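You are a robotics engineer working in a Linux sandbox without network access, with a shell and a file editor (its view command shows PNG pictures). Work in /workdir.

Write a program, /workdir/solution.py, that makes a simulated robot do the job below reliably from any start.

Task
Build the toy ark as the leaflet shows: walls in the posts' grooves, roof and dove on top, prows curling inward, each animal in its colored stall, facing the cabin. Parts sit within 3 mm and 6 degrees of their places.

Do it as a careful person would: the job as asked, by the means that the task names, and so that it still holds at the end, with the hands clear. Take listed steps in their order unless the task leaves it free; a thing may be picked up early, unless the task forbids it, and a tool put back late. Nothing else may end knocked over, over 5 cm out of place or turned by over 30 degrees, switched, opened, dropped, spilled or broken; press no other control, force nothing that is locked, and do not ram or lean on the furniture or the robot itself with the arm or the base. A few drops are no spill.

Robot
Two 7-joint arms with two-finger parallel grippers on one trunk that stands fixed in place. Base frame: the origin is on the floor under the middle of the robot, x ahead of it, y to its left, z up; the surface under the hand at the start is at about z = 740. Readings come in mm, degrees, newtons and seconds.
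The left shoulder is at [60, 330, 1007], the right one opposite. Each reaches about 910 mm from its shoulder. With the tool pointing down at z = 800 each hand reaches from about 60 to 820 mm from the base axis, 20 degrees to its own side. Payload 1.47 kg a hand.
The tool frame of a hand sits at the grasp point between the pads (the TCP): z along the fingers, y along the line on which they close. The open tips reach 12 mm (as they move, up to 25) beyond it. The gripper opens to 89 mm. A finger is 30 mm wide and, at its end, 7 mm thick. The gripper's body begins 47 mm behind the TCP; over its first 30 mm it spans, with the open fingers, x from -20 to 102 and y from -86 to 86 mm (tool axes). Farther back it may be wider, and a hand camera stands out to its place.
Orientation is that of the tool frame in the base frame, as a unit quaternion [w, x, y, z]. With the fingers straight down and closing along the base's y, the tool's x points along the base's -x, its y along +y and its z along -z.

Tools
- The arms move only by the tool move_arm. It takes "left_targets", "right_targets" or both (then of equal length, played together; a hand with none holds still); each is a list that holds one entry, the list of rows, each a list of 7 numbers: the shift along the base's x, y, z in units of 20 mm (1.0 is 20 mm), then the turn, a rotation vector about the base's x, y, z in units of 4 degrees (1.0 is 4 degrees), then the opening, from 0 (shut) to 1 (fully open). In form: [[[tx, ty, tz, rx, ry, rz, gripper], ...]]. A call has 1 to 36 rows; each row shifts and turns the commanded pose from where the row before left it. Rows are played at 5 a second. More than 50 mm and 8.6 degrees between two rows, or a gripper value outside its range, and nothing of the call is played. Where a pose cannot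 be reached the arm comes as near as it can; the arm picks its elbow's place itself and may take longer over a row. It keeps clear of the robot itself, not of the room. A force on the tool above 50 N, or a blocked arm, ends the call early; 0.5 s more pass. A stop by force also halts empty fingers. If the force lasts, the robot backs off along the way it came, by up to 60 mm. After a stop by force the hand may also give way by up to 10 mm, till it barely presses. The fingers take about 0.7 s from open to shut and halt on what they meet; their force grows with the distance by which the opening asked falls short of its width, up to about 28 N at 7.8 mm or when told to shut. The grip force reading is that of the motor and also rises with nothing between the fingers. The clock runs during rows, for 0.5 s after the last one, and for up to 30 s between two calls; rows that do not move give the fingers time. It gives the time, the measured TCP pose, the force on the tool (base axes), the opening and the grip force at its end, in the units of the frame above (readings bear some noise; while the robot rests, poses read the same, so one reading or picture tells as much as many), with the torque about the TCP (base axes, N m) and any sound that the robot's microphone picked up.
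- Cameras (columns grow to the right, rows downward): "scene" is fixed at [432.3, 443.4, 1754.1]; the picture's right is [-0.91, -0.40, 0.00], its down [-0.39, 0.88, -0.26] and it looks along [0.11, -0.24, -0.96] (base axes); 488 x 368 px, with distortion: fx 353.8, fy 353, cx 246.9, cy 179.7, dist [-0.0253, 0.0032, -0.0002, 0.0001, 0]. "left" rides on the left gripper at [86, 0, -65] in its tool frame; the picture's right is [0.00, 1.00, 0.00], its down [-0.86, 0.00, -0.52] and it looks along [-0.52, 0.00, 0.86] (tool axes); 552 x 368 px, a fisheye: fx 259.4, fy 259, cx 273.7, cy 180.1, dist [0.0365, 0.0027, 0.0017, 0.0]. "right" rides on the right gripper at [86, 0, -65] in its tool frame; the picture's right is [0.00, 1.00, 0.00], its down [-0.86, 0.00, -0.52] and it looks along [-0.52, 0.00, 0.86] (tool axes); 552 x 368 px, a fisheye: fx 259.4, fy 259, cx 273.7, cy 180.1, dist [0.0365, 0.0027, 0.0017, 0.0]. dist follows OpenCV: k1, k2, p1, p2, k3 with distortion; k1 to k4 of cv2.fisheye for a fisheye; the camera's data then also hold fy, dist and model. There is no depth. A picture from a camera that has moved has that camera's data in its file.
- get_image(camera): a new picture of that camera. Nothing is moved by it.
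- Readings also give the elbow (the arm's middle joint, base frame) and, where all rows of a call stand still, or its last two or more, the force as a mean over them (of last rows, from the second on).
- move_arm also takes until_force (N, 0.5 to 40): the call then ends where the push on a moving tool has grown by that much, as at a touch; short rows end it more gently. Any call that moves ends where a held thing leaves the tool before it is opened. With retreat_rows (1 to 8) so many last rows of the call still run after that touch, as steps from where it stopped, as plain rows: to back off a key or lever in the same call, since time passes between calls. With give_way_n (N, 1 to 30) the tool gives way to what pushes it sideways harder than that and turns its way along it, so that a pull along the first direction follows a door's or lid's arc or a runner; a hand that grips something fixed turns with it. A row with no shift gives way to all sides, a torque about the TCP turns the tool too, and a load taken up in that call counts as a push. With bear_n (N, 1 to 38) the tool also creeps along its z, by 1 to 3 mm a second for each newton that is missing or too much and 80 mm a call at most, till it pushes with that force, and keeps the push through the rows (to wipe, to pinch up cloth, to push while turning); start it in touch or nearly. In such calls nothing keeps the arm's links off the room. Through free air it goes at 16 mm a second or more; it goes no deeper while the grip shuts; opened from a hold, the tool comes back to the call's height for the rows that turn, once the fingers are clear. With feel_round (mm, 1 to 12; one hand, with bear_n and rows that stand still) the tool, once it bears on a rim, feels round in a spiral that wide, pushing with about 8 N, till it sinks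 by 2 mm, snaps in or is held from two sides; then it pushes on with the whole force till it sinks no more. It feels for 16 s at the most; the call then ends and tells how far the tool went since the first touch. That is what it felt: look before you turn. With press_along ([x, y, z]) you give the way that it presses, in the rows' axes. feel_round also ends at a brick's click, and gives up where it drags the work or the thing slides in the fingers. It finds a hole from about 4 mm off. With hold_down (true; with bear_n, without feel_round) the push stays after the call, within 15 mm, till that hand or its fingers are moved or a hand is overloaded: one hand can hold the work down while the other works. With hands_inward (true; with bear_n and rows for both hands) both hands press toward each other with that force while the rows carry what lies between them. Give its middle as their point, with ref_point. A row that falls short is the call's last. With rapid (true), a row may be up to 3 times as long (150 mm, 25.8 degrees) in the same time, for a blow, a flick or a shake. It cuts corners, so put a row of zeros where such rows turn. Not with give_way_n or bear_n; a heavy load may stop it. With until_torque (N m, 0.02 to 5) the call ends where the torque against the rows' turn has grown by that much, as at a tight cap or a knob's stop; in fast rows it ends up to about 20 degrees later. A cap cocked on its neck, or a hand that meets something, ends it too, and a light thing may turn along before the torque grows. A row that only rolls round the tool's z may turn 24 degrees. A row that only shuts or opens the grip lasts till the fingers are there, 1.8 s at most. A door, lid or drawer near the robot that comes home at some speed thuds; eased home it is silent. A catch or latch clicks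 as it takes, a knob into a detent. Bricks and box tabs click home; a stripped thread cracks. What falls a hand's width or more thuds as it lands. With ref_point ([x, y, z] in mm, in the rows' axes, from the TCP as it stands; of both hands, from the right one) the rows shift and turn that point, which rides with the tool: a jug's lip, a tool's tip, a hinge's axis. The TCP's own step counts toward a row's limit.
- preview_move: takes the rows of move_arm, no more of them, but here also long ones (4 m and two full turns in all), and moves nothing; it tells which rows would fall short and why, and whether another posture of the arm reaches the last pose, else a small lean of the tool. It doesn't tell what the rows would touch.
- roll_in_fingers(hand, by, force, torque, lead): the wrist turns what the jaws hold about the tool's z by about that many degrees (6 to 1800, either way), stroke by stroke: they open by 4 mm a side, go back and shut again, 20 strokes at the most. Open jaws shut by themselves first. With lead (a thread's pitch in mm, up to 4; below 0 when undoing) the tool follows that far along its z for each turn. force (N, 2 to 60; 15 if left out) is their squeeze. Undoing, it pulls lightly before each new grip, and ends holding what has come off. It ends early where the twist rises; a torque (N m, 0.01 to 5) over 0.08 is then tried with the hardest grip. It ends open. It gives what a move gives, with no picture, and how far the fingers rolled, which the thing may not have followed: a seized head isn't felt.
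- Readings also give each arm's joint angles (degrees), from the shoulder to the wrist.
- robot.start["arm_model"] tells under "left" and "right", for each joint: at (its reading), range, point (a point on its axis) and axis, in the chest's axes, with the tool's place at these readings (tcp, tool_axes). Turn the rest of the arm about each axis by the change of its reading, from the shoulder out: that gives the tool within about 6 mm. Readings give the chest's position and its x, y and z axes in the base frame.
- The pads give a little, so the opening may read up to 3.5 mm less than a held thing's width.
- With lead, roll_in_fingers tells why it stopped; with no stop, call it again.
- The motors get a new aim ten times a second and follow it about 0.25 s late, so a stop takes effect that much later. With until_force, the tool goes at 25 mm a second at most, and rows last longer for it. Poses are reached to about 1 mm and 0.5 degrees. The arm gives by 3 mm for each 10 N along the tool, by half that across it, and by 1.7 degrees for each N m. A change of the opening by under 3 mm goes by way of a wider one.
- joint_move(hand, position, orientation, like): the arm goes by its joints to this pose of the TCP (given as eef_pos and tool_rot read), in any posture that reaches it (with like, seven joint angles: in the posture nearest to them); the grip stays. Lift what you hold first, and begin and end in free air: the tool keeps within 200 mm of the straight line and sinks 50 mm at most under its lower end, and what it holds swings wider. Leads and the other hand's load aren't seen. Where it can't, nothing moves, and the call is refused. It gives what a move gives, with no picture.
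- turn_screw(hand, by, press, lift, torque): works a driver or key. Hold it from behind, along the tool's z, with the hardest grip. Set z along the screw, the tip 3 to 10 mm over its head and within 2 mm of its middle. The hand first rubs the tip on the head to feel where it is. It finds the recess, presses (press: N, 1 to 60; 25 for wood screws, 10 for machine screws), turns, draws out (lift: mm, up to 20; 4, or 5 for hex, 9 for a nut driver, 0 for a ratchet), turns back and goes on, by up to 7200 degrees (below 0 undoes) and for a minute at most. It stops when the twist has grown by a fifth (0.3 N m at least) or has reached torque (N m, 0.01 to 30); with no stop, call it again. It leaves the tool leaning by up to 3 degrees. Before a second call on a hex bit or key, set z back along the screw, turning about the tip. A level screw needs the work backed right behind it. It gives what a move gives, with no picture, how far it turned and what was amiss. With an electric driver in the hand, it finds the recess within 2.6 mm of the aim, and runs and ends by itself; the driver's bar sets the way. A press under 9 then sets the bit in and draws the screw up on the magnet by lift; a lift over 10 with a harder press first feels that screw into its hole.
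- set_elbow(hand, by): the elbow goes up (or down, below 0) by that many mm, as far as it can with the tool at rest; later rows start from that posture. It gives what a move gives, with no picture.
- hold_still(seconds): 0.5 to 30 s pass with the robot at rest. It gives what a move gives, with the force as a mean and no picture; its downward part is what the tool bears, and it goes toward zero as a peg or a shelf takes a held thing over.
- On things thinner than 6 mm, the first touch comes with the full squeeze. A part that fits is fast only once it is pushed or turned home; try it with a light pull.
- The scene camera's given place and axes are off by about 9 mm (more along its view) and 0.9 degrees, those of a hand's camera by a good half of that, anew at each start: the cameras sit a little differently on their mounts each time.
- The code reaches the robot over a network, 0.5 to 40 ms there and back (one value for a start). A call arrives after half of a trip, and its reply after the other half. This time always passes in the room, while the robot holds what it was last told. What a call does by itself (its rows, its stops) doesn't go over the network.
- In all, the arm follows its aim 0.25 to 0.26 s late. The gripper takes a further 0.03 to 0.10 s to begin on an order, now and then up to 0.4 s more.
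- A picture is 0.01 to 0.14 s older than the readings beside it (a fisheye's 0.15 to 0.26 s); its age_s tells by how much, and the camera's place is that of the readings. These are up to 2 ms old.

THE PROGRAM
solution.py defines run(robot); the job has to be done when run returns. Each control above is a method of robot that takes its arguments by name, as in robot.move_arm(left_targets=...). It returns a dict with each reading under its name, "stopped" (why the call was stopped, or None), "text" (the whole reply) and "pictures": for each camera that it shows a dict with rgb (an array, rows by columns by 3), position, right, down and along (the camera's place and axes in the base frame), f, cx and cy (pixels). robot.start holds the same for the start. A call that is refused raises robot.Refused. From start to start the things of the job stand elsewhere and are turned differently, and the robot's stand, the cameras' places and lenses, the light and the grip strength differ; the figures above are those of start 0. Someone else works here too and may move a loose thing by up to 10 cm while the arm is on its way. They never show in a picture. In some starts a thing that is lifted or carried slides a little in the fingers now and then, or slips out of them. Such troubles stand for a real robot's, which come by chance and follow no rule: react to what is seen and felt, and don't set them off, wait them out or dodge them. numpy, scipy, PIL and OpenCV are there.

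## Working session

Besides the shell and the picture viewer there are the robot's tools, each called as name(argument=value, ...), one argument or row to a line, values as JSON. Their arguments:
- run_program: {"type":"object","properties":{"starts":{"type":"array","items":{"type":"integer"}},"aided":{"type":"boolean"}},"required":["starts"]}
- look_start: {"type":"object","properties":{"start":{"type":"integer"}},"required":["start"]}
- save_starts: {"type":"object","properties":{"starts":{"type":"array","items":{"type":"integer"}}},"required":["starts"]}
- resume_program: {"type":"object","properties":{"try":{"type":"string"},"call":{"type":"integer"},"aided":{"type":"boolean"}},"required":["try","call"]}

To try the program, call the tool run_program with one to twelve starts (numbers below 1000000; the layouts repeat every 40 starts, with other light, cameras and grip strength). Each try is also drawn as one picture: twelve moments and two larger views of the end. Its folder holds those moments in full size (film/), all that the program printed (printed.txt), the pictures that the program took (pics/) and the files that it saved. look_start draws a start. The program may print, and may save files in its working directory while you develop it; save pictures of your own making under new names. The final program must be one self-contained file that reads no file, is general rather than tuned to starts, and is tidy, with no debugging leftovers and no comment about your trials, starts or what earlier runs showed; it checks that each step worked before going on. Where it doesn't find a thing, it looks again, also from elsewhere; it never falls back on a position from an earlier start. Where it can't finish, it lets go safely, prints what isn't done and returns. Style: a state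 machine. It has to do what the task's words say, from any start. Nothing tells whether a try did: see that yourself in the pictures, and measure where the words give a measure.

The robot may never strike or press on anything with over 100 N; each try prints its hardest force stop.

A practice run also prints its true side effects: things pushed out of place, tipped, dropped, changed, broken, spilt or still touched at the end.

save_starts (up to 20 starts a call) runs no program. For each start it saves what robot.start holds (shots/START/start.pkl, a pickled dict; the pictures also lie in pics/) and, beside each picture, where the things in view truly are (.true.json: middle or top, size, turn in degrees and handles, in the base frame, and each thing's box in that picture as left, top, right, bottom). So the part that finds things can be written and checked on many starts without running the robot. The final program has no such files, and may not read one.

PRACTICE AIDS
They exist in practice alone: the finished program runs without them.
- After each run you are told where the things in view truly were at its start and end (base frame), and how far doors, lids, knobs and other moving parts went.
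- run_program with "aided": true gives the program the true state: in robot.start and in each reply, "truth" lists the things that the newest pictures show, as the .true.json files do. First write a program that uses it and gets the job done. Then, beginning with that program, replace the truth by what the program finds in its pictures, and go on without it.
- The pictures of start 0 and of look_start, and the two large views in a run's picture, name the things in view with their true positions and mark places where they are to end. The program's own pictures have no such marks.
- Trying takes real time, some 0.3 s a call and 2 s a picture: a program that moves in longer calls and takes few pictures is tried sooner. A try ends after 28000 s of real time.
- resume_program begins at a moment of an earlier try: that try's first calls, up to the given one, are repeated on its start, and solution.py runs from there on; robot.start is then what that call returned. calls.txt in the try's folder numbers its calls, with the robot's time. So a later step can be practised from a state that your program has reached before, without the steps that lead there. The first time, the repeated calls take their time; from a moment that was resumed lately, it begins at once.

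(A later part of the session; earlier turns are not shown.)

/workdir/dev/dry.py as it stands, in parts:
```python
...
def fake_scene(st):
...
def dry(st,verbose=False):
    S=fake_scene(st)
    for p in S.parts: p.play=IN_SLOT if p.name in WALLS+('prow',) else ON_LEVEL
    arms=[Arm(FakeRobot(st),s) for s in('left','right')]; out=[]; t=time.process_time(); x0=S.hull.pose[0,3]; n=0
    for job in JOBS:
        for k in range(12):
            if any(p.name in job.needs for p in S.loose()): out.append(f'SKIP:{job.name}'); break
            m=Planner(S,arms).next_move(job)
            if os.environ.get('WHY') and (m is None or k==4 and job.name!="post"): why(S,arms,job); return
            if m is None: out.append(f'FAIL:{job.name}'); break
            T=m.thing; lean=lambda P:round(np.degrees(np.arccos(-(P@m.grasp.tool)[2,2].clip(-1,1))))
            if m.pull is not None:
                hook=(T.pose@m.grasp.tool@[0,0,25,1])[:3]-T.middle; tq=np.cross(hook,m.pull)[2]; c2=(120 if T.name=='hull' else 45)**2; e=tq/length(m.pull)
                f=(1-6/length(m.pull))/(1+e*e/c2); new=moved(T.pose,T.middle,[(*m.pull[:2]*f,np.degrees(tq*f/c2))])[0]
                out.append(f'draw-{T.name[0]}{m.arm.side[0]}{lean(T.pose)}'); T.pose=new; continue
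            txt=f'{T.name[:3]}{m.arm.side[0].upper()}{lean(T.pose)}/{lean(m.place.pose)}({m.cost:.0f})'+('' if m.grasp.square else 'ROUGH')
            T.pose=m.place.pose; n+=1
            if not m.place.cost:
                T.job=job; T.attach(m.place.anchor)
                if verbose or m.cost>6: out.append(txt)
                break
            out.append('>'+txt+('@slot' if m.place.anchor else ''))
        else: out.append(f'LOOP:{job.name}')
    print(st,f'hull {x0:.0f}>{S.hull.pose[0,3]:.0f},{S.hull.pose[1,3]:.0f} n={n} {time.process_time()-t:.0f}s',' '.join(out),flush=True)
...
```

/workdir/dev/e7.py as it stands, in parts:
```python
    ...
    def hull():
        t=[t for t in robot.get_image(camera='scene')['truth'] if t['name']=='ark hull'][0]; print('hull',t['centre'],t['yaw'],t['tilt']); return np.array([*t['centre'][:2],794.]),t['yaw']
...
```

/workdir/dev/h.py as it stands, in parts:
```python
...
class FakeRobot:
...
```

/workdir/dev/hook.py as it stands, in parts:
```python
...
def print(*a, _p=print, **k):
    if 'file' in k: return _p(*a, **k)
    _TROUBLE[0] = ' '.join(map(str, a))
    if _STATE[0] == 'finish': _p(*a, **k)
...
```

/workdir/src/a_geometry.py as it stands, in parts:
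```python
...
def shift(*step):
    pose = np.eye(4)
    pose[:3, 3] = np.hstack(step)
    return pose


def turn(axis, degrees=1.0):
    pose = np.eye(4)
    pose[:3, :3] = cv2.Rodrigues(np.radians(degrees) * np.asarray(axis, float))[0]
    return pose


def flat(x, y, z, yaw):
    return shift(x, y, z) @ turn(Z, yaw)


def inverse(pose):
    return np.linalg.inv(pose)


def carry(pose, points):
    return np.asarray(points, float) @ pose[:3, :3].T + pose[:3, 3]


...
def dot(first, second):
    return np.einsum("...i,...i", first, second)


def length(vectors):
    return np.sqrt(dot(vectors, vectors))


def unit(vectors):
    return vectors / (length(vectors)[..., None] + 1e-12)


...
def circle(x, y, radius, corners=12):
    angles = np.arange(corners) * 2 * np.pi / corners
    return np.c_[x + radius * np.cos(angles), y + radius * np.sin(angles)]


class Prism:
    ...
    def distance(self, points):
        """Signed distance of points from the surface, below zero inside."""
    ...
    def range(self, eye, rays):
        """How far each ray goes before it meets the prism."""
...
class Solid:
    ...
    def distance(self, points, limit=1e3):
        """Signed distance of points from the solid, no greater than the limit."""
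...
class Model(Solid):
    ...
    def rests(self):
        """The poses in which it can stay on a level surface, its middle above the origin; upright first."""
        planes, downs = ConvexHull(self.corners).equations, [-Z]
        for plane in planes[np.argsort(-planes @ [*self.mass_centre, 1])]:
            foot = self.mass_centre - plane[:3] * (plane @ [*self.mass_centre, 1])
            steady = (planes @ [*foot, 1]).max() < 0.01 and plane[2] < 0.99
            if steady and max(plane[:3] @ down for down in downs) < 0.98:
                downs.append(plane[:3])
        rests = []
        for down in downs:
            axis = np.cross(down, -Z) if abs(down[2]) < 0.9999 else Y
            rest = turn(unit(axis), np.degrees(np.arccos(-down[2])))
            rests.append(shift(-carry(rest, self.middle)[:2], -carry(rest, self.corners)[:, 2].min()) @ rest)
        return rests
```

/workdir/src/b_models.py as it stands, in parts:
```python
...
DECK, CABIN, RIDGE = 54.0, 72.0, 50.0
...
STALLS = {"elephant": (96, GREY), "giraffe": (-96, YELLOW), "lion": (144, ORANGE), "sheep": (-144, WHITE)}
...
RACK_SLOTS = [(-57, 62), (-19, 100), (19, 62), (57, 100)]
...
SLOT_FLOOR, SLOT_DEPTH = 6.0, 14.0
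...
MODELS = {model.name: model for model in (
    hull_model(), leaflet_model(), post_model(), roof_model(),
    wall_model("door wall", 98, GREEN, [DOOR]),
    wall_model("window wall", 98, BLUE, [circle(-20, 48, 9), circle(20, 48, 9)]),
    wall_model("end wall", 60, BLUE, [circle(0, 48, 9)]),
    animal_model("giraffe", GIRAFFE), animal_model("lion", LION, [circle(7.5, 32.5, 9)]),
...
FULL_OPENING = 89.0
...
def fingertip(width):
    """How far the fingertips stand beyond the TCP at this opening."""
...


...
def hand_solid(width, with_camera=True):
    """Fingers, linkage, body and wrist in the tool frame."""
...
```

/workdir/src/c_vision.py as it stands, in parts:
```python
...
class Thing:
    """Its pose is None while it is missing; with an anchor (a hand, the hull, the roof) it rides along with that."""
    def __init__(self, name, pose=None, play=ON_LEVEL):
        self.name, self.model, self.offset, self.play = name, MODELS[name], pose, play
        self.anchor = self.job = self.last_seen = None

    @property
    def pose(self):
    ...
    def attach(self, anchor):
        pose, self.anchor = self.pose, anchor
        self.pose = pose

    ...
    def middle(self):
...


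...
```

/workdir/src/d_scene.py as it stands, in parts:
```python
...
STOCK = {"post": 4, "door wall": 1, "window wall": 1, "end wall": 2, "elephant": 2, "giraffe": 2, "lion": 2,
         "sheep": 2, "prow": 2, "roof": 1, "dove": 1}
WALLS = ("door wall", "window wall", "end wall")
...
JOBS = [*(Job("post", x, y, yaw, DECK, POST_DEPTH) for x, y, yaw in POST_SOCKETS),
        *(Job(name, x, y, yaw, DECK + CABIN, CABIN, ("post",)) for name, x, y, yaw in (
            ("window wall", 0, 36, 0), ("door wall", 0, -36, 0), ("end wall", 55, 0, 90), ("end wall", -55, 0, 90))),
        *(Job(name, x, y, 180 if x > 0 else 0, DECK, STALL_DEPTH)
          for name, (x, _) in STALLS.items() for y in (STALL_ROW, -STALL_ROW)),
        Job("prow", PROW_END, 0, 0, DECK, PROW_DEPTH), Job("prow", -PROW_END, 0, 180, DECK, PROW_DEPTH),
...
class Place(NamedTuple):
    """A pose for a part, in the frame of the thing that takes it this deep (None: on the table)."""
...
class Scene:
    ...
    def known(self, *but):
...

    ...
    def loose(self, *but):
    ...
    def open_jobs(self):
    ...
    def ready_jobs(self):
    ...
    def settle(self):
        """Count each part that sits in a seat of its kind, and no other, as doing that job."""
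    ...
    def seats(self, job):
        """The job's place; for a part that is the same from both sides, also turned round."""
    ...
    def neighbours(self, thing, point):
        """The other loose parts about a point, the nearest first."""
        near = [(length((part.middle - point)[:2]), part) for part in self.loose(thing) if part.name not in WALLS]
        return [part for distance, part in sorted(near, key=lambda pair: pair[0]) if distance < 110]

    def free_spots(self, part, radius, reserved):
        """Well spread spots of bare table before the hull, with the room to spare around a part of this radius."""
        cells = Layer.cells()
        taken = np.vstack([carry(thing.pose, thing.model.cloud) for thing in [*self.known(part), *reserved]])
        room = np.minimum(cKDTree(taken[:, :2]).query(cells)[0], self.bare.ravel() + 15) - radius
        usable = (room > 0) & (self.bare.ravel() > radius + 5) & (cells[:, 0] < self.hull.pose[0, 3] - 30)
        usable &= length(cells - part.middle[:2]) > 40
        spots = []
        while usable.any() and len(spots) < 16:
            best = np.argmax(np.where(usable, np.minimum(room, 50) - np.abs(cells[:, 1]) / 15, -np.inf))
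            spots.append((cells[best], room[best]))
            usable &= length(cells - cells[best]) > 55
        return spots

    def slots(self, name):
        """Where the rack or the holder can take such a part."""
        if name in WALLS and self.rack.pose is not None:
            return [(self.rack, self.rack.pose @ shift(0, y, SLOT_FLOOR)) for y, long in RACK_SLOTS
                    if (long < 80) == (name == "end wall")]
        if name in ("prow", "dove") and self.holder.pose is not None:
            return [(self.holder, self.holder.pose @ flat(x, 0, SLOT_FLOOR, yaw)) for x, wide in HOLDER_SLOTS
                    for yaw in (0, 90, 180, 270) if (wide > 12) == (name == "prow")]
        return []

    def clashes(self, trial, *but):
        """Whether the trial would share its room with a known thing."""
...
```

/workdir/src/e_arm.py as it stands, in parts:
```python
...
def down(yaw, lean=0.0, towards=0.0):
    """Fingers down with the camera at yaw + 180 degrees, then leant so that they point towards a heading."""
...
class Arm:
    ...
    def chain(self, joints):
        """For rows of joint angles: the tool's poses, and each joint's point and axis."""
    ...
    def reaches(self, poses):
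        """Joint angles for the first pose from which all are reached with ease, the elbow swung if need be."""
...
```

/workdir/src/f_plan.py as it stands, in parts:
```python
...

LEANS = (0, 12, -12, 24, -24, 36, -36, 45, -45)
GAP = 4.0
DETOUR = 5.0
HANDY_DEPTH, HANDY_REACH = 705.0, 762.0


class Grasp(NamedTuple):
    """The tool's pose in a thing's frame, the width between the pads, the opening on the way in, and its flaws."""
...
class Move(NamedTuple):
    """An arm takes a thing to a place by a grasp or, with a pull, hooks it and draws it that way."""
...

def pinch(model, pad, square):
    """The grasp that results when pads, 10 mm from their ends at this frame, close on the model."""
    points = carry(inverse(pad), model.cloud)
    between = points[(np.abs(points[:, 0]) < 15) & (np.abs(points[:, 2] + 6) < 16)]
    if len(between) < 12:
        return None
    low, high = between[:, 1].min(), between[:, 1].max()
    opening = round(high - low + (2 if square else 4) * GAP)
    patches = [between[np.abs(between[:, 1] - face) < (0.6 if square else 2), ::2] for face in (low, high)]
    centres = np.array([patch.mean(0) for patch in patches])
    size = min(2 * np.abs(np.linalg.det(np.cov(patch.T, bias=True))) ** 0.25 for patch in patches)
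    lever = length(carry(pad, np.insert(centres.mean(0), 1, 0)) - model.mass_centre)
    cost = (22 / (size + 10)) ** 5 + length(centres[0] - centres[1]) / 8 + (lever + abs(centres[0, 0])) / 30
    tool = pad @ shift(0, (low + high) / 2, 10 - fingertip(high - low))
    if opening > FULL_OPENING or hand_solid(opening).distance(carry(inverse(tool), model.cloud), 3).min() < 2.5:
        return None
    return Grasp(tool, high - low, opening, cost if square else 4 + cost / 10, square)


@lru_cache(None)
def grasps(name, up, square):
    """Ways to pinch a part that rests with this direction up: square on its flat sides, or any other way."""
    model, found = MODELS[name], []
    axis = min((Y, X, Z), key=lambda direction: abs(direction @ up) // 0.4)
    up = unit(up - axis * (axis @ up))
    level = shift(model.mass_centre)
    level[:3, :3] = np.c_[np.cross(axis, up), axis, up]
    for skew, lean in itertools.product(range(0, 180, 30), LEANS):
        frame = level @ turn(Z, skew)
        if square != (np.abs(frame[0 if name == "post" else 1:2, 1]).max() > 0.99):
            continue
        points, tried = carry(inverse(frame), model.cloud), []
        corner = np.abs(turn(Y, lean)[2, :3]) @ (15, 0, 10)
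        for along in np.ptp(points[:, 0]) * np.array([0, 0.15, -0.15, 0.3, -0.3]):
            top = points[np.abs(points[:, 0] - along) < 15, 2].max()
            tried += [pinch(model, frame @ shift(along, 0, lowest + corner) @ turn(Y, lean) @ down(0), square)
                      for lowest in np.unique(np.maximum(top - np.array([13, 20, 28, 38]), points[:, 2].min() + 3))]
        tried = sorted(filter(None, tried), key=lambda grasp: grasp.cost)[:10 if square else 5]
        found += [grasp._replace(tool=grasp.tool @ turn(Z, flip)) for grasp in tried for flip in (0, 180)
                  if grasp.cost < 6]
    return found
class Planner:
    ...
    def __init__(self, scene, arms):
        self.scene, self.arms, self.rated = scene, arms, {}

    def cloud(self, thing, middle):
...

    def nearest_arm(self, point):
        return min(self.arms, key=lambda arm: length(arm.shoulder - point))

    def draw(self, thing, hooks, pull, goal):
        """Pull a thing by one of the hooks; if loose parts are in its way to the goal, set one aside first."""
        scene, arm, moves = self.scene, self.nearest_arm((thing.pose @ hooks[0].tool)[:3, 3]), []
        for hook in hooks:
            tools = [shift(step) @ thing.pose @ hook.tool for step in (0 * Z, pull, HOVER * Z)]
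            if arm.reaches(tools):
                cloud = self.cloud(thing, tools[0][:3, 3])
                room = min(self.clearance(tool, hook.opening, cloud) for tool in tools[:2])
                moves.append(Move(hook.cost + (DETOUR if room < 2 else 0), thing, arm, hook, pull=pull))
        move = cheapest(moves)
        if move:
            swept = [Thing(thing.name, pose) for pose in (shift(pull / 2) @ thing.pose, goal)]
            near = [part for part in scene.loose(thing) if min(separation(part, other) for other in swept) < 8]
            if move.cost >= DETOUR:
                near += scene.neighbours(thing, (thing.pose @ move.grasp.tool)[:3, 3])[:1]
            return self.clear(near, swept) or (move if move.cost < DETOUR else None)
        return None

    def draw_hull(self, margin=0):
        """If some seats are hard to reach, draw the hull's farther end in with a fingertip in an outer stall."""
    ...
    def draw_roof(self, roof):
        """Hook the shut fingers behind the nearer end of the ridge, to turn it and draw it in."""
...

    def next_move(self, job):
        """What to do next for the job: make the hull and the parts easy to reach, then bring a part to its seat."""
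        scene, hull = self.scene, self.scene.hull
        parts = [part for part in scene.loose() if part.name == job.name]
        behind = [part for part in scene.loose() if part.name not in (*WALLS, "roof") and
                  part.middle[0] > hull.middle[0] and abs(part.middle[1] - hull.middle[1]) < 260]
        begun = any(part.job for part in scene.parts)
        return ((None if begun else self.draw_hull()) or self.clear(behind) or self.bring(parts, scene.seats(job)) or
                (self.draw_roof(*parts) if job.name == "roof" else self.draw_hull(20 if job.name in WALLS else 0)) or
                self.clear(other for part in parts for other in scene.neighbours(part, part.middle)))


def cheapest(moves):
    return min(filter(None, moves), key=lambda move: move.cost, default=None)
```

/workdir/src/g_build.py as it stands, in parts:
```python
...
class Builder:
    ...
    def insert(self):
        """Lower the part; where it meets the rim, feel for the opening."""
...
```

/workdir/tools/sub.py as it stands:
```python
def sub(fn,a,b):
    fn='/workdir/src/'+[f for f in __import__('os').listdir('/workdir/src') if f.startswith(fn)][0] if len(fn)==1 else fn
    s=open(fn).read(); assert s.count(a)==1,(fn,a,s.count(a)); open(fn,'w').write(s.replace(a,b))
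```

```bash
cd /workdir && cat > /tmp/g1.py <<'E'
exec(open('/workdir/dev/h.py').read())
a=Arm(FakeRobot(0),'left'); print(a.ranges.T)
for lean,tw in ((0,0),(45,0),(54,0),(54,90),(54,-90),(54,-130),(36,180)):
    P=shift(520,150,765)@down(180+tw,lean,tw)
    j=a.reaches([P]); print(lean,tw,j and np.round(j))
    if j:
        T,p,ax=a.chain(np.array([j])); print((p[0,3:]-P[:3,3]).round(0).tolist())
for n,m in MODELS.items():
    if n in STOCK: print(n,[(r[2,:3].round(2).tolist(), round(carry(r,m.mass_centre)[2])) for r in m.rests])
E
python /tmp/g1.py
```

```text
[[-175. -116. -175.   -3. -175.  -95. -175.]
 [ 175.  118.  175.  181.  175.  178.  175.]]
0 0 [ 21.  23.   0. 123.  -0.  33.  21.]
[[-307.0, 120.0, 490.0], [-71.0, 28.0, 247.0], [-71.0, 28.0, 247.0], [-0.0, -0.0, 150.0]]
45 0 None
54 0 None
54 90 [ 39.  48.   0.  89. -39.  85. 148.]
[[-263.0, 20.0, 398.0], [-40.0, -162.0, 197.0], [-40.0, -162.0, 197.0], [0.0, -121.0, 88.0]]
54 -90 [   2.   31.    0.  122.   74.   57. -147.]
[[-265.0, 172.0, 467.0], [-41.0, 162.0, 197.0], [-41.0, 162.0, 197.0], [-0.0, 121.0, 88.0]]
54 -130 [   3.   47.    0.   92.   41.   83. -148.]
[[-210.0, 166.0, 404.0], [73.0, 150.0, 197.0], [73.0, 150.0, 197.0], [78.0, 93.0, 88.0]]
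36 180 [  -4.   53.   30.   81.  -11.   86. -154.]
[[-198.0, 174.0, 383.0], [90.0, 34.0, 240.0], [90.0, 34.0, 240.0], [88.0, 0.0, 121.0]]
post [([0.0, 0.0, 1.0], 41), ([-1.0, 0.0, 0.0], 9), ([0.0, -1.0, 0.0], 9), ([0.0, 1.0, 0.0], 11), ([1.0, 0.0, 0.0], 11)]
roof [([0.0, 0.0, 1.0], 20), ([0.0, 0.64, -0.77], 28), ([0.0, -0.64, -0.77], 28), ([-1.0, 0.0, 0.0], 69), ([1.0, 0.0, 0.0], 69)]
door wall [([0.0, 0.0, 1.0], 36), ([0.0, -1.0, 0.0], 3), ([0.0, 1.0, 0.0], 3), ([1.0, 0.0, 0.0], 49), ([-1.0, 0.0, 0.0], 49)]
window wall [([0.0, 0.0, 1.0], 36), ([0.0, -1.0, 0.0], 3), ([0.0, 1.0, 0.0], 3), ([-1.0, 0.0, 0.0], 49), ([1.0, 0.0, 0.0], 49)]
end wall [([0.0, 0.0, 1.0], 36), ([0.0, 1.0, 0.0], 3), ([0.0, -1.0, 0.0], 3), ([1.0, 0.0, 0.0], 30), ([-1.0, 0.0, 0.0], 30)]
giraffe [([0.0, 0.0, 1.0], 29), ([0.0, -1.0, -0.01], 8), ([0.0, 1.0, -0.01], 8), ([-1.0, 0.0, 0.03], 19), ([0.84, 0.0, -0.54], 20), ([1.0, 0.0, -0.09], 20)]
lion [([0.0, 0.0, 1.0], 18), ([0.0, 1.0, -0.03], 8), ([0.0, -1.0, -0.03], 8), ([1.0, 0.0, -0.02], 20), ([0.48, 0.0, -0.88], 20), ([-1.0, 0.0, 0.04], 20), ([0.89, 0.0, -0.45], 22)]
elephant [([0.0, 0.0, 1.0], 22), ([0.0, 1.0, -0.02], 8), ([0.0, -1.0, -0.02], 8), ([1.0, 0.0, 0.01], 21), ([-1.0, 0.0, 0.07], 21), ([0.68, 0.0, -0.74], 25), ([-0.62, 0.0, -0.79], 28)]
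sheep [([0.0, 0.0, 1.0], 18), ([0.0, 1.0, -0.03], 8), ([0.0, -1.0, -0.03], 8), ([0.2, 0.0, -0.98], 19), ([1.0, 0.0, -0.06], 19), ([0.76, 0.0, -0.65], 21), ([-1.0, 0.0, 0.05], 21), ([-0.88, 0.0, -0.47], 24)]
dove [([0.0, 0.0, 1.0], 30), ([0.0, 1.0, 0.0], 6), ([0.0, -1.0, 0.0], 6), ([-0.48, 0.0, -0.88], 14), ([0.91, 0.0, 0.42], 15), ([-0.93, 0.0, 0.38], 16), ([0.84, 0.0, -0.55], 19)]
prow [([0.0, 0.0, 1.0], 35), ([0.0, 1.0, 0.0], 7), ([0.0, -1.0, 0.0], 7), ([-0.99, 0.0, 0.15], 9), ([1.0, 0.0, -0.02], 10)]
```

```bash
cd /workdir && cp -r src /tmp/src_023 && cat > /tmp/e1.py <<'E'
exec(open('/workdir/tools/sub.py').read())
s=open('/workdir/src/f_plan.py').read()
a=s.index('def pinch('); b=s.index('    def nearest_arm')
new='''def pinch(model, pad, square):
    """The grasp that results when pads, 10 mm from their ends at this frame, close on the model."""
    points = carry(inverse(pad), model.cloud)
    beside = np.maximum(np.abs(points[:, 0]) - 15, np.abs(points[:, 2] + 6) - 16)
    between = points[beside < 0]
    if len(between) < 6:
        return None
    low, high = between[:, 1].min(), between[:, 1].max()
    opening = round(high - low + (2 if square else 3.5) * GAP)
    patches = [between[np.abs(between[:, 1] - face) < (0.6 if square else 1.2), ::2] for face in (low, high)]
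    centres = np.array([patch.mean(0) for patch in patches])
    lever = length(carry(pad, np.insert(centres.mean(0), 1, 0)) - model.mass_centre)
    cost = length(centres[0] - centres[1]) / 8 + (lever + abs(centres[0, 0])) / 30
    if square:
        cost += (22 / (10 + min(2 * abs(np.linalg.det(np.cov(patch.T, bias=True))) ** 0.25 for patch in patches))) ** 5
    else:
        slope = np.ptp(points[beside < 3, 1]) - (high - low)
        cost += 2 + slope + (10 / (4 + min(length(np.ptp(patch, axis=0)) for patch in patches))) ** 2
    tool = pad @ shift(0, (low + high) / 2, 10 - fingertip(high - low))
    if cost > 6 or opening > FULL_OPENING or \\
            hand_solid(opening).distance(carry(inverse(tool), model.cloud), 3).min() < 2.5:
        return None
    return Grasp(tool, high - low, opening, cost, square)


@lru_cache(None)
def grasps(name, up, square):
    """Ways to pinch a part that rests with this direction up: square on its flat sides, or any other way."""
    model, found = MODELS[name], []
    axis = min((Y, X, Z), key=lambda direction: abs(direction @ up) // 0.4)
    up = unit(up - axis * (axis @ up))
    level = shift(model.mass_centre)
    level[:3, :3] = np.c_[np.cross(axis, up), axis, up]
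    for skew, lean in itertools.product(range(0, 180, 30), LEANS):
        frame = level @ turn(Z, skew)
        if square != (np.abs(frame[0 if name == "post" else 1:2, 1]).max() > 0.99):
            continue
        points, tried = carry(inverse(frame), model.cloud), []
        corner = np.abs(turn(Y, lean)[2, :3]) @ (15, 0, 10)
        for along in np.ptp(points[:, 0]) * np.array([0, 0.15, -0.15, 0.3, -0.3]):
            top = points[np.abs(points[:, 0] - along) < 15, 2].max()
            tried += [pinch(model, frame @ shift(along, 0, lowest + corner) @ turn(Y, lean) @ down(0), square)
                      for lowest in np.unique(np.maximum(top - np.array([13, 20, 28, 38]), points[:, 2].min() + 2))]
        tried = sorted(filter(None, tried), key=lambda grasp: grasp.cost)[:10 if square else 4]
        found += [grasp._replace(tool=grasp.tool @ turn(Z, flip)) for grasp in tried for flip in (0, 180)]
    return found


@lru_cache(None)
def repertoire(name, ups, kinds):
    """The grasps of these kinds for all the directions up, with their tool poses and the corners of their hands."""
    choices = [grasp for up in ups for square in kinds for grasp in grasps(name, up, square)]
    hands = [carry(grasp.tool, hand_solid(grasp.opening).corners) for grasp in choices]
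    return choices, np.array([grasp.tool for grasp in choices]), np.array(hands, "f4")


class Planner:
    """Chooses moves for the scene as it stands."""

    def __init__(self, scene, arms):
        self.scene, self.arms = scene, arms

    def cloud(self, thing, middle):
        """Points of all other things near the middle."""
        points = np.vstack([carry(other.pose, other.model.cloud) for other in self.scene.known(thing)])
        return points[length((points - middle)[:, :2]) < 220]

    def clearance(self, tool, opening, cloud):
        hand = hand_solid(opening)
        lowest = carry(tool, hand.corners)[:, 2].min()
        points = carry(inverse(tool), cloud[cloud[:, 2] > lowest - 8])
        return min(hand.distance(points, 8).min(initial=8), lowest - self.scene.table + 1)

    def fits(self, arm, thing, place, grasp, room=1.5):
        tool = place.pose @ grasp.tool
        return (self.clearance(tool, grasp.opening, self.cloud(thing, tool[:3, 3])) > room and
                arm.reaches([shift(0, 0, place.rise) @ tool, tool]))

    def rate(self, part, place, choices, tools, hands):
        """What it costs each arm (rows) to hold the part at the place by each grasp (columns)."""
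        pose = place.pose
        tools = pose @ tools
        lean = np.degrees(np.arccos(-tools[:, 2, 2].clip(-1, 1)))
        spare = np.array([np.minimum(arm.spare(tools), arm.spare(shift(0, 0, place.rise) @ tools)) for arm in self.arms])
        usable = (spare > 0) & (lean < max(LEANS) + 3) & (np.abs(tools[:, 2, 1]) < 0.45)
        room = (hands @ pose[2, :3].astype("f4")).min(1) + pose[2, 3] - self.scene.table + 1
        if place.anchor or not place.cost:
            cloud = self.cloud(part, pose[:3, 3])
            for index in np.flatnonzero(usable.any(0) & (room > 1.5)):
                room[index] = self.clearance(tools[index], choices[index].opening, cloud)
        costs = (lean / 30) ** 2 + (np.maximum(30 - spare, 0) / 30) ** 2 + (np.maximum(8 - room, 0) / 4) ** 2
        return np.where(usable & (room > 1.5), costs, np.inf).astype("f4")

    def stops(self, part, reserved=(), lying=False):
        """Places where the part can wait: free slots, and roomy spots on the table."""
        scene, model = self.scene, part.model
        stops = [Place(inverse(stand.pose) @ pose, stand, SLOT_DEPTH, 1.0)
                 for stand, pose in scene.slots(part.name, lying) if not scene.clashes(Thing(part.name, pose), part)]
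        rests = [] if part.name in WALLS else [(model.rests[0], 4.0 if part.name in ("prow", "dove") else 0.1)]
        if lying:
            heights = [carry(rest, model.mass_centre)[2] for rest in model.rests[1:]]
            rests += [(rest, 0.5) for rest, height in zip(model.rests[1:], heights)
                      if height < min(heights) + 0.5 or part.name in ("post", "roof")]
        for rest, tippy in rests:
            radius = length(carry(rest, model.corners)[:, :2]).max() + 10
            stops += [Place(flat(*spot, scene.table, yaw) @ rest, cost=tippy + (max(45 - room, 0) / 25) ** 2)
                      for spot, room in scene.free_spots(part, radius, reserved)[:8 if lying else 16]
                      for yaw in range(0, 360, 30)]
        return stops

    def route(self, part, seats, stops, kinds=(True,)):
        """The first move on the cheapest way, by any of the stops, to one of the seats; with no seats, to a stop."""
        places = [Place(part.pose), *seats, *stops]
        ups = sorted({tuple(place.pose[2, :3].round(1) + 0.0) for place in places})
        choices, tools, hands = repertoire(part.name, tuple(ups), kinds)
        if not choices:
            return None
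        costs = np.array([self.rate(part, place, choices, tools, hands) for place in places])
        flaws, rough = np.array([(grasp.cost, not grasp.square) for grasp in choices], "f4").T
        tolls = np.array([flaws + place.cost + DETOUR * (bool(place.cost) + rough * bool(place.anchor))
                          for place in places], "f4")[:, None]
        goals = np.array([bool(place.cost) != bool(seats) for place in places]) & (np.arange(len(places)) > 0)
        for _ in range(80):
            left = np.where(goals, 0, np.inf).astype("f4")
            for _ in range(4 if stops else 1):
                onward = costs + tolls + left[:, None, None]
                left = np.minimum(left, (costs + onward.min(0)).min((1, 2)))
            if np.isinf(left[0]):
                return None
            here, holds, totals = 0, [], costs + onward.min(0)
            while not goals[here]:
                way = np.unravel_index(totals[here].argmin(), totals[here].shape)
                holds += [(here, *way), (here := onward[:, way[0], way[1]].argmin(), *way)]
            failed = next((hold for hold in holds
                           if not self.fits(self.arms[hold[1]], part, places[hold[0]], choices[hold[2]])), None)
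            if failed is None:
                place, arm, grasp = holds[1]
                return Move(left[0], part, self.arms[arm], choices[grasp], places[place])
            place, arm, grasp = failed
            alike = (length(tools[:, :3, 3] - tools[grasp, :3, 3]) < 8) & (dot(tools[:, :3, 0], tools[grasp, :3, 0]) > 0.999)
            costs[place, arm, alike] = np.inf
        return None

    def relay(self, part, seats, reserved=()):
        """A move by way of a stop, with a square grasp if that will do; a fallen part may be turned over by stages."""
        return (self.route(part, seats, self.stops(part, reserved)) or
                self.route(part, seats, self.stops(part, reserved, part.pose[2, 2] < 0.9), (True, False)))

    def bring(self, parts, seats):
        """The best move that takes one of the parts to one of the seats, or on its way there."""
        move = cheapest(self.route(part, seats, []) for part in parts)
        if move and move.cost < 2 * DETOUR:
            return move
        return cheapest([move, *(self.relay(part, seats) for part in parts)])

    def clear(self, things, reserved=()):
        """A move that sets one of the things aside."""
        return next(filter(None, (self.relay(thing, [], reserved) for thing in things)), None)

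'''
s=s[:a]+new+s[b:]
s=s.replace("LEANS = (0, 12, -12, 24, -24, 36, -36, 45, -45)","LEANS = (0, 12, -12, 24, -24, 36, -36, 45, -45, 54, -54)")
open('/workdir/src/f_plan.py','w').write(s)
sub('d','''    def slots(self, name):
        """Where the rack or the holder can take such a part."""
        if name in WALLS and self.rack.pose is not None:
            return [(self.rack, self.rack.pose @ shift(0, y, SLOT_FLOOR)) for y, long in RACK_SLOTS
                    if (long < 80) == (name == "end wall")]
''','''    def slots(self, name, on_end=False):
        """Where the rack or the holder can take such a part, also standing on an end if asked."""
        if name in WALLS and self.rack.pose is not None:
            rests = [rest for rest in MODELS[name].rests if rest[2, 2] > 0.9 or on_end and abs(rest[2, 0]) > 0.9]
            return [(self.rack, self.rack.pose @ flat(0, y, SLOT_FLOOR, yaw) @ rest) for y, long in RACK_SLOTS
                    for rest in rests for yaw in (0, 180)[:1 + on_end]
                    if np.ptp(carry(rest, MODELS[name].corners)[:, 0]) < long and (long > 80 or name == "end wall")]
''')
E
python /tmp/e1.py; python - <<'E'
exec(open('/workdir/dev/h.py').read())
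for n in STOCK: print(n, MODELS[n].rests[0][:3].round(1).tolist())
E
```

```text
post [[1.0, 0.0, 0.0, 0.0], [0.0, 1.0, 0.0, 0.0], [0.0, 0.0, 1.0, 0.0]]
door wall [[1.0, 0.0, 0.0, 0.0], [0.0, 1.0, 0.0, 0.0], [0.0, 0.0, 1.0, 0.0]]
window wall [[1.0, 0.0, 0.0, 0.0], [0.0, 1.0, 0.0, 0.0], [0.0, 0.0, 1.0, 0.0]]
end wall [[1.0, 0.0, 0.0, 0.0], [0.0, 1.0, 0.0, 0.0], [0.0, 0.0, 1.0, 0.0]]
elephant [[1.0, 0.0, 0.0, -0.8], [0.0, 1.0, 0.0, 0.0], [0.0, 0.0, 1.0, 0.0]]
giraffe [[1.0, 0.0, 0.0, -1.0], [0.0, 1.0, 0.0, 0.0], [0.0, 0.0, 1.0, 0.0]]
lion [[1.0, 0.0, 0.0, -0.7], [0.0, 1.0, 0.0, 0.0], [0.0, 0.0, 1.0, 0.0]]
sheep [[1.0, 0.0, 0.0, -0.7], [0.0, 1.0, 0.0, 0.0], [0.0, 0.0, 1.0, 0.0]]
prow [[1.0, 0.0, 0.0, -3.7], [0.0, 1.0, 0.0, 0.0], [0.0, 0.0, 1.0, 0.0]]
roof [[1.0, 0.0, 0.0, 0.0], [0.0, 1.0, 0.0, 0.0], [0.0, 0.0, 1.0, 0.0]]
dove [[1.0, 0.0, 0.0, 0.8], [0.0, 1.0, 0.0, 0.0], [0.0, 0.0, 1.0, 0.0]]
```

```bash
cd /workdir && cat > /tmp/e2.py <<'E'
exec(open('/workdir/tools/sub.py').read())
sub('d','''            return [(self.rack, self.rack.pose @ flat(0, y, SLOT_FLOOR, yaw) @ rest) for y, long in RACK_SLOTS
                    for rest in rests for yaw in (0, 180)[:1 + on_end]
                    if np.ptp(carry(rest, MODELS[name].corners)[:, 0]) < long and (long > 80 or name == "end wall")]
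''','''            return [(self.rack, self.rack.pose @ flat(0, y, SLOT_FLOOR, yaw) @ rest) for y, long in RACK_SLOTS
                    if (long < 80) == (name == "end wall") for rest in rests for yaw in (0, 180)[:1 + on_end]
                    if np.ptp(carry(rest, MODELS[name].corners)[:, 0]) < long]
''')
s=open('/workdir/dev/dry.py').read()
s=s.replace('''    for job in JOBS:
        for k in range(12):''','''    rng=np.random.default_rng(st+int(os.environ.get('SEED',0))); FALL=os.environ.get('FALL','').split(',')
    for job in JOBS:
        fell=False
        if job.name in FALL or FALL==['all']:
            T=[p for p in S.loose() if p.name==job.name][0]; R=T.model.rests; deck=os.environ.get('DECK'); old=T.pose
            for _ in range(3000):
                r=rng.integers(1,len(R)) if rng.random()<.3 and job.name not in WALLS else rng.integers(1,3 if job.name!='post' else 5)
                xy=carry(S.hull.pose,[rng.uniform(-170,170),rng.uniform(-55,55),DECK]) if deck else np.r_[rng.uniform(460,680),rng.uniform(-250,350),740]
                T.pose=flat(*xy,rng.uniform(0,360))@R[r]; pts=carry(T.pose,T.model.cloud)
                if deck and (abs((inverse(S.hull.pose)@np.r_[xy,1])[0])<60 and job.name!='post' or S.hull.model.distance(carry(inverse(S.hull.pose),xy[None]-3*Z))[0]>-2): continue
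                if all(o.model.distance(carry(inverse(o.pose),pts+Z*.6),3).min()>(.3 if o is S.hull else 1) for o in S.known(T)): fell=True; break
            else: T.pose=old
            if fell: out.append(f'| {job.name} r{r} {xy[:2].round()}:')
        for k in range(12):''')
s=s.replace("if verbose or m.cost>6","if verbose or fell or m.cost>6")
s=s.replace("T.pose=m.place.pose; n+=1","T.anchor=T.job=None; T.pose=m.place.pose; n+=1")
s=s.replace("out.append('>'+txt+('@slot' if m.place.anchor else ''))","out.append('>'+txt+('@slot' if m.place.anchor else '')+('' if T.pose[2,2]>.9 else '@lie'))")
open('/workdir/dev/dry.py','w').write(s)
E
python /tmp/e2.py; export OMP_NUM_THREADS=1; (python dev/dry.py 0 1 2 3 22 5 > /tmp/o1 2>&1 &) ; FALL=all python dev/dry.py 0 ; cat /tmp/o1
```

```text
0 hull 717>678,163 n=33 264s | post r2 [461. 264.]: draw-hl14 draw-hl14 posL12/12(2) | post r4 [499. 268.]: posL0/0(2) | post r3 [665. -35.]: posL0/0(1) | post r4 [591. -47.]: posR36/54(8) | window wall r1 [513. 276.]: draw-hl14 draw-hl14 draw-hl14 >girL0/0(6) draw-hl14 >sheL0/0(6) >eleL0/0(6) FAIL:window wall | door wall r1 [538. 132.]: >sheR0/0(6) >dooL45/45(36)ROUGH@slot@lie >dooL0/0(13)@slot@lie dooL45/45(6) | end wall r2 [ 573. -133.]: endL0/0(1) | end wall r1 [522. 188.]: >endL54/36(20)ROUGH@slot endL0/0(1) | elephant r2 [549. -66.]: eleL0/0(1) | elephant r1 [465. -25.]: >eleL1/1(24)ROUGH@lie >eleL55/36(14)ROUGH eleL0/0(1) | giraffe r5 [ 538. -116.]: girL0/0(1) | giraffe r2 [545. 117.]: >girR37/54(17)ROUGH girL12/12(2) | lion r2 [616. -60.]: lioL12/12(2) | lion r3 [461. 183.]: >lioL55/36(12) lioL0/0(1) | sheep r5 [500.   3.]: sheL0/0(1) | sheep r1 [597. -24.]: >sheL2/2(26)ROUGH@lie >sheR56/36(16)ROUGH sheL0/0(1) | prow r2 [492. 199.]: proR0/0(1) | prow r2 [569.  33.]: >dovR0/0(7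)@slot >proL0/0(32)ROUGH@lie >proL45/45(20)ROUGH proL0/0(1) | roof r1 [525.   2.]: SKIP:roof | dove r1 [ 669. -232.]: SKIP:dove
0 hull 717>699,163 n=20 53s draw-hl14 draw-hl14 rooL36/36(7)
1 hull 681>666,-45 n=21 50s >eleR0/0(6) draw-hr14
2 hull 699>694,-13 n=21 49s draw-hr14 >sheR0/0(7) proR45/45(8)
3 hull 728>659,-79 n=25 47s draw-hr14 draw-hl14 >girL0/0(7) draw-hr14 >sheR12/12(7) >sheR0/0(6) draw-hl14 draw-hr14 draw-hl14 >girR45/45(15)ROUGH >eleL24/24(8)
22 hull 743>685,-29 n=21 56s draw-hl14 draw-hl14 draw-hr14 draw-hl14 draw-hr14 draw-hl14 >lioR0/0(7) dovR54/36(15)ROUGH
```

```bash
cd /workdir && cat > /tmp/e3.py <<'E'
exec(open('/workdir/tools/sub.py').read())
sub('f','''        self.scene, self.arms = scene, arms
''','''        self.scene, self.arms, self.rated = scene, arms, {}
''')
sub('f','''        pose = place.pose
        tools = pose @ tools
''','''        pose, key = place.pose, (place.pose.tobytes(), id(choices))
        if key in self.rated:
            return self.rated[key]
        tools = pose @ tools
''')
sub('f','''        return np.where(usable & (room > 1.5), costs, np.inf).astype("f4")
''','''        return self.rated.setdefault(key, np.where(usable & (room > 1.5), costs, np.inf).astype("f4"))
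''')
E
python /tmp/e3.py; cat > /tmp/d1.py <<'E'
__name__='x'
exec(open('/workdir/dev/dry.py').read())
S=fake_scene(0); arms=[Arm(FakeRobot(0),s) for s in('left','right')]
S.hull.pose=shift(-30,0,0)@S.hull.pose
for p in S.parts:
    if p.name=='post' or p.name in STALLS: p.pose=None
T=[p for p in S.parts if p.name=='window wall'][0]; T.pose=flat(513,276,740,20)@T.model.rests[1]
P=Planner(S,arms); stops=P.stops(T,(),True); places=[Place(T.pose),*S.seats(JOBS[4]),*stops]
ups=tuple(sorted({tuple(place.pose[2, :3].round(1) + 0.0) for place in places})); print(ups)
ch,tools,hands=repertoire(T.name,ups,(True,False)); print(len(ch), sum(not g.square for g in ch))
C=np.array([P.rate(T,p,ch,tools,hands) for p in places]); F=np.isfinite(C)
lie=F[[i for i,p in enumerate(places) if abs(p.pose[2,1])>.9]].any(0)
for i,p in enumerate(places):
    if p.anchor or i==0: print(i,p.pose[:3,3].round(),p.pose[2,:3].round(),F[i].sum(1),(F[i]&lie).sum(1),(F[i]&F[1]).sum(1))
for k in np.flatnonzero(lie.any(0)):
    g=ch[k]; print(g.tool[:3,3].round(),g.tool[:3,2].round(2),g.tool[:3,0].round(2),g.opening,round(g.cost,1)) if abs(g.tool[1,2])<.75 else 0
print(P.bring([T],S.seats(JOBS[4])))
E
python /tmp/d1.py
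```

```text
((np.float64(-1.0), np.float64(0.0), np.float64(0.0)), (np.float64(0.0), np.float64(-1.0), np.float64(0.0)), (np.float64(0.0), np.float64(0.0), np.float64(1.0)), (np.float64(0.0), np.float64(1.0), np.float64(0.0)), (np.float64(1.0), np.float64(0.0), np.float64(0.0)))
1012 352
0 [525. 243. 743.] [ 0. -1.  0.] [50 24] [50 24] [0 0]
1 [723. 166. 794.] [-0.  0.  1.] [155   0] [0 0] [155   0]
2 [723. 166. 794.] [ 0. -0.  1.] [153   0] [0 0] [10  0]
3 [639. 446. 795.] [-1.  0.  0.] [136   0] [0 0] [0 0]
4 [710. 446. 795.] [-1. -0. -0.] [186   0] [0 0] [89  0]
5 [710. 446. 795.] [ 1.  0. -0.] [186   0] [0 0] [0 0]
6 [639. 446. 795.] [ 1. -0.  0.] [136   0] [0 0] [0 0]
7 [675. 522. 746.] [0. 0. 1.] [158   0] [0 0] [138   0]
8 [675. 522. 746.] [-0. -0.  1.] [154   0] [0 0] [30  0]
9 [639. 522. 795.] [-1.  0.  0.] [193   0] [0 0] [0 0]
10 [710. 522. 795.] [-1. -0. -0.] [243   0] [0 0] [89  0]
11 [710. 522. 795.] [ 1.  0. -0.] [243   0] [0 0] [0 0]
12 [639. 522. 795.] [ 1. -0.  0.] [193   0] [0 0] [0 0]
[  6. -22.  36.] [-0.71  0.71  0.  ] [-0.71 -0.71  0.  ] 85 4.1
[ -9. -22.  36.] [-0.71  0.71  0.  ] [-0.71 -0.71  0.  ] 85 4.3
[-24. -22.  36.] [-0.71  0.71  0.  ] [-0.71 -0.71  0.  ] 85 4.4
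[ 21. -22.  36.] [-0.71  0.71  0.  ] [-0.71 -0.71  0.  ] 85 4.4
[ -6. -22.  36.] [ 0.71  0.71 -0.  ] [ 0.71 -0.71  0.  ] 85 4.1
[  9. -22.  36.] [ 0.71  0.71 -0.  ] [ 0.71 -0.71  0.  ] 85 4.3
[ 24. -22.  36.] [ 0.71  0.71 -0.  ] [ 0.71 -0.71  0.  ] 85 4.4
[-21. -22.  36.] [ 0.71  0.71 -0.  ] [ 0.71 -0.71  0.  ] 85 4.4
[  7. -22.  36.] [-0.81  0.59  0.  ] [-0.59 -0.81  0.  ] 85 3.2
[ -8. -22.  36.] [-0.81  0.59  0.  ] [-0.59 -0.81  0.  ] 85 4.1
[ 21. -22.  36.] [-0.81  0.59  0.  ] [-0.59 -0.81  0.  ] 85 4.5
[-23. -22.  36.] [-0.81  0.59  0.  ] [-0.59 -0.81  0.  ] 85 4.9
[ -7. -22.  36.] [ 0.81  0.59 -0.  ] [ 0.59 -0.81  0.  ] 85 3.2
[  8. -22.  36.] [ 0.81  0.59 -0.  ] [ 0.59 -0.81  0.  ] 85 4.1
[-21. -22.  36.] [ 0.81  0.59 -0.  ] [ 0.59 -0.81  0.  ] 85 4.5
[ 23. -22.  36.] [ 0.81  0.59 -0.  ] [ 0.59 -0.81  0.  ] 85 4.9
[ 6. 22. 36.] [-0.71 -0.71 -0.  ] [-0.71  0.71 -0.  ] 85 4.1
[-9. 22. 36.] [-0.71 -0.71 -0.  ] [-0.71  0.71 -0.  ] 85 4.3
[-24.  22.  36.] [-0.71 -0.71 -0.  ] [-0.71  0.71 -0.  ] 85 4.4
[21. 22. 36.] [-0.71 -0.71 -0.  ] [-0.71  0.71 -0.  ] 85 4.4
[-6. 22. 36.] [ 0.71 -0.71  0.  ] [ 0.71  0.71 -0.  ] 85 4.1
[ 9. 22. 36.] [ 0.71 -0.71  0.  ] [ 0.71  0.71 -0.  ] 85 4.3
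[24. 22. 36.] [ 0.71 -0.71  0.  ] [ 0.71  0.71 -0.  ] 85 4.4
[-21.  22.  36.] [ 0.71 -0.71  0.  ] [ 0.71  0.71 -0.  ] 85 4.4
[ 7. 22. 36.] [-0.81 -0.59 -0.  ] [-0.59  0.81 -0.  ] 85 3.2
[-8. 22. 36.] [-0.81 -0.59 -0.  ] [-0.59  0.81 -0.  ] 85 4.1
[21. 22. 36.] [-0.81 -0.59 -0.  ] [-0.59  0.81 -0.  ] 85 4.5
[-23.  22.  36.] [-0.81 -0.59 -0.  ] [-0.59  0.81 -0.  ] 85 4.9
[-7. 22. 36.] [ 0.81 -0.59  0.  ] [ 0.59  0.81 -0.  ] 85 3.2
[ 8. 22. 36.] [ 0.81 -0.59  0.  ] [ 0.59  0.81 -0.  ] 85 4.1
[-21.  22.  36.] [ 0.81 -0.59  0.  ] [ 0.59  0.81 -0.  ] 85 4.5
[23. 22. 36.] [ 0.81 -0.59  0.  ] [ 0.59  0.81 -0.  ] 85 4.9
None
```

```bash
cd /workdir && cat > /tmp/e4.py <<'E'
exec(open('/workdir/tools/sub.py').read())
s=open('/workdir/src/f_plan.py').read()
a=s.index('        rests = [] if part.name in WALLS'); b=s.index('    def route(')
s=s[:a]+'''        rests = [] if part.name in WALLS else model.rests[:1]
        if lying:
            rests = [rest for rest in model.rests if rest[2, 2] > 0.9 or abs(rest[2, 1]) > 0.9 or
                     part.name in ("post", "roof", *WALLS)]
        for rest in rests:
            radius, wobble = length(carry(rest, model.corners)[:, :2]).max() + 10, (11 / model.tipping(rest)) ** 2
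            stops += [Place(flat(*spot, scene.table, yaw) @ rest, cost=wobble + (max(45 - room, 0) / 25) ** 2)
                      for spot, room in scene.free_spots(part, radius, reserved)[:6 if lying else 16]
                      for yaw in range(0, 360, 30)]
        return stops

'''+s[b:]
a=s.index('    def next_move('); b=s.index('def cheapest')
s=s[:a]+'''    def make_room(self, parts):
        """A move that takes one of the neighbours of the parts well away from them."""
        for part in parts:
            move = self.clear(self.scene.neighbours(part, part.middle), np.c_[circle(*part.middle[:2], 80), [0] * 12])
            if move:
                return move
        return None

    def next_move(self, job):
        """What to do next for the job: make the hull and the parts easy to reach, then bring a part to its seat."""
        scene, hull = self.scene, self.scene.hull
        parts = [part for part in scene.loose() if part.name == job.name]
        aboard = [part for part in scene.loose() if scene.aboard(part)]
        behind = [part for part in scene.loose() if part.name not in (*WALLS, "roof") and
                  part.middle[0] > hull.middle[0] and abs(part.middle[1] - hull.middle[1]) < 260]
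        begun, upright = any(part.job for part in scene.parts), any(part.pose[2, 2] > 0.9 for part in parts)
        return (self.clear(aboard) or self.make_room(aboard) or (None if begun else self.draw_hull()) or
                self.clear(behind) or self.bring(parts, scene.seats(job)) or
                upright and (self.draw_roof(*parts) if job.name == "roof" else self.draw_hull(20 * (job.name in WALLS))) or
                self.make_room(parts))


'''+s[b:]
s=s.replace('''            return self.clear(near, swept) or''','''            reserved = np.vstack([carry(other.pose, other.model.cloud) for other in swept])
            return self.clear(near, reserved) or''')
s=s.replace('''(self.relay(thing, [], reserved) for thing in things)), None)''','''(self.relay(thing, [], reserved) for thing in things if thing.moves < CLEARINGS)), None)''')
s=s.replace("DETOUR = 5.0\n","DETOUR = 5.0\nCLEARINGS = 4\n")
open('/workdir/src/f_plan.py','w').write(s)
sub('a','''        return rests
''','''        return rests

    def tipping(self, rest):
        """By how many degrees it can lean from that rest before it falls over."""
        corners, centre = carry(rest, self.corners), carry(rest, self.mass_centre)
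        sides = ConvexHull(corners[corners[:, 2] < 0.5, :2], qhull_options="QJ").equations
        return np.degrees(np.arctan2(-(sides @ [*centre[:2], 1]).max(), centre[2]))
''')
sub('c','''        self.anchor = self.job = self.last_seen = None
''','''        self.anchor = self.job = self.last_seen = None
        self.moves = 0
''')
sub('d','''        """The other loose parts about a point, the nearest first."""
        near = [(length((part.middle - point)[:2]), part) for part in self.loose(thing) if part.name not in WALLS]
        return [part for distance, part in sorted(near, key=lambda pair: pair[0]) if distance < 110]
''','''        """The other parts about a point that could make way, the nearest first."""
        if thing in self.parts and self.aboard(thing):
            near = [part for part in self.known(thing) if part.job and part.name in (*STALLS, *WALLS, "prow")]
        else:
            near = [part for part in self.loose(thing) if part.name not in WALLS]
        near = [(length((part.middle - point)[:2]), part) for part in near]
        return [part for distance, part in sorted(near, key=lambda pair: pair[0]) if distance < 100]

    def aboard(self, part):
        """Whether the part is somewhere above the deck."""
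        x, y, z = carry(inverse(self.hull.pose), part.middle)
        return z > DECK - 5 and self.hull.model.distance(np.array([[x, y, 5]]))[0] < 10
''')
sub('d','''        taken = np.vstack([carry(thing.pose, thing.model.cloud) for thing in [*self.known(part), *reserved]])
''','''        taken = np.vstack([*reserved, *(carry(thing.pose, thing.model.cloud) for thing in self.known(part))])
''')
s=open('/workdir/dev/dry.py').read()
s=s.replace("T.anchor=T.job=None; T.pose","T.moves+=1; T.anchor=T.job=None; T.pose")
s=s.replace('''            m=Planner(S,arms).next_move(job)
''','''            m=Planner(S,arms).next_move(S.ready_jobs()[0] if job in S.open_jobs() and not any(o.startswith('FAIL') for o in out) else job)
''')
s=s.replace('''                T.job=job; T.attach(m.place.anchor)
''','''                S.settle()
''').replace('''out.append(txt)
                break
''','''out.append(txt)
                if T.job is job: break
                continue
''').replace("for k in range(12):","for k in range(16):")
open('/workdir/dev/dry.py','w').write(s)
E
python /tmp/e4.py; export OMP_NUM_THREADS=1; (DECK=1 FALL=post,elephant,giraffe,lion,sheep,prow,dove python dev/dry.py 1 > /tmp/o1 2>&1 &) ; FALL=all python dev/dry.py 0 ; sleep 20; cat /tmp/o1
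```

```text
0 hull 717>699,163 n=31 183s | post r2 [461. 264.]: draw-hl14 draw-hl14 posL12/12(2) | post r4 [499. 268.]: posL0/0(2) | post r3 [665. -35.]: posL0/0(1) | post r4 [591. -47.]: posR36/54(8) | window wall r1 [513. 276.]: >winL12/12(39)ROUGH@lie >winL54/36(29)ROUGH@lie winL45/45(6) | door wall r1 [469. 244.]: >dooL0/0(33)ROUGH@lie >dooL54/36(26)ROUGH@slot@lie dooL36/54(7) | end wall r1 [631. -65.]: endL0/0(1) | end wall r2 [576.  64.]: >endL45/45(22)ROUGH@slot endL0/0(1) | elephant r1 [ 586. -246.]: eleL12/12(2) | elephant r2 [ 530. -137.]: >eleL1/1(24)ROUGH@lie >eleL55/36(14)ROUGH eleL0/0(1) | giraffe r3 [587. 111.]: girL0/0(1) | giraffe r1 [561.  54.]: >girL1/1(26)ROUGH@lie >girL37/54(18)ROUGH girL12/12(2) | lion r1 [503. 235.]: lioL24/24(3) | lion r2 [593. 143.]: >lioL11/11(26)ROUGH@lie >lioL56/36(17)ROUGH lioL0/0(1) | sheep r6 [644. -21.]: sheL0/0(1) | sheep r1 [567.   4.]: >sheL56/36(16)ROUGH sheL0/0(1) | prow r2 [510. -33.]: proR12/12(2) | prow r2 [485.  -6.]: >proL45/45(20)ROUGH proL0/0(1) | roof r1 [491. 172.]: FAIL:roof | dove r1 [626. 298.]: SKIP:dove
```

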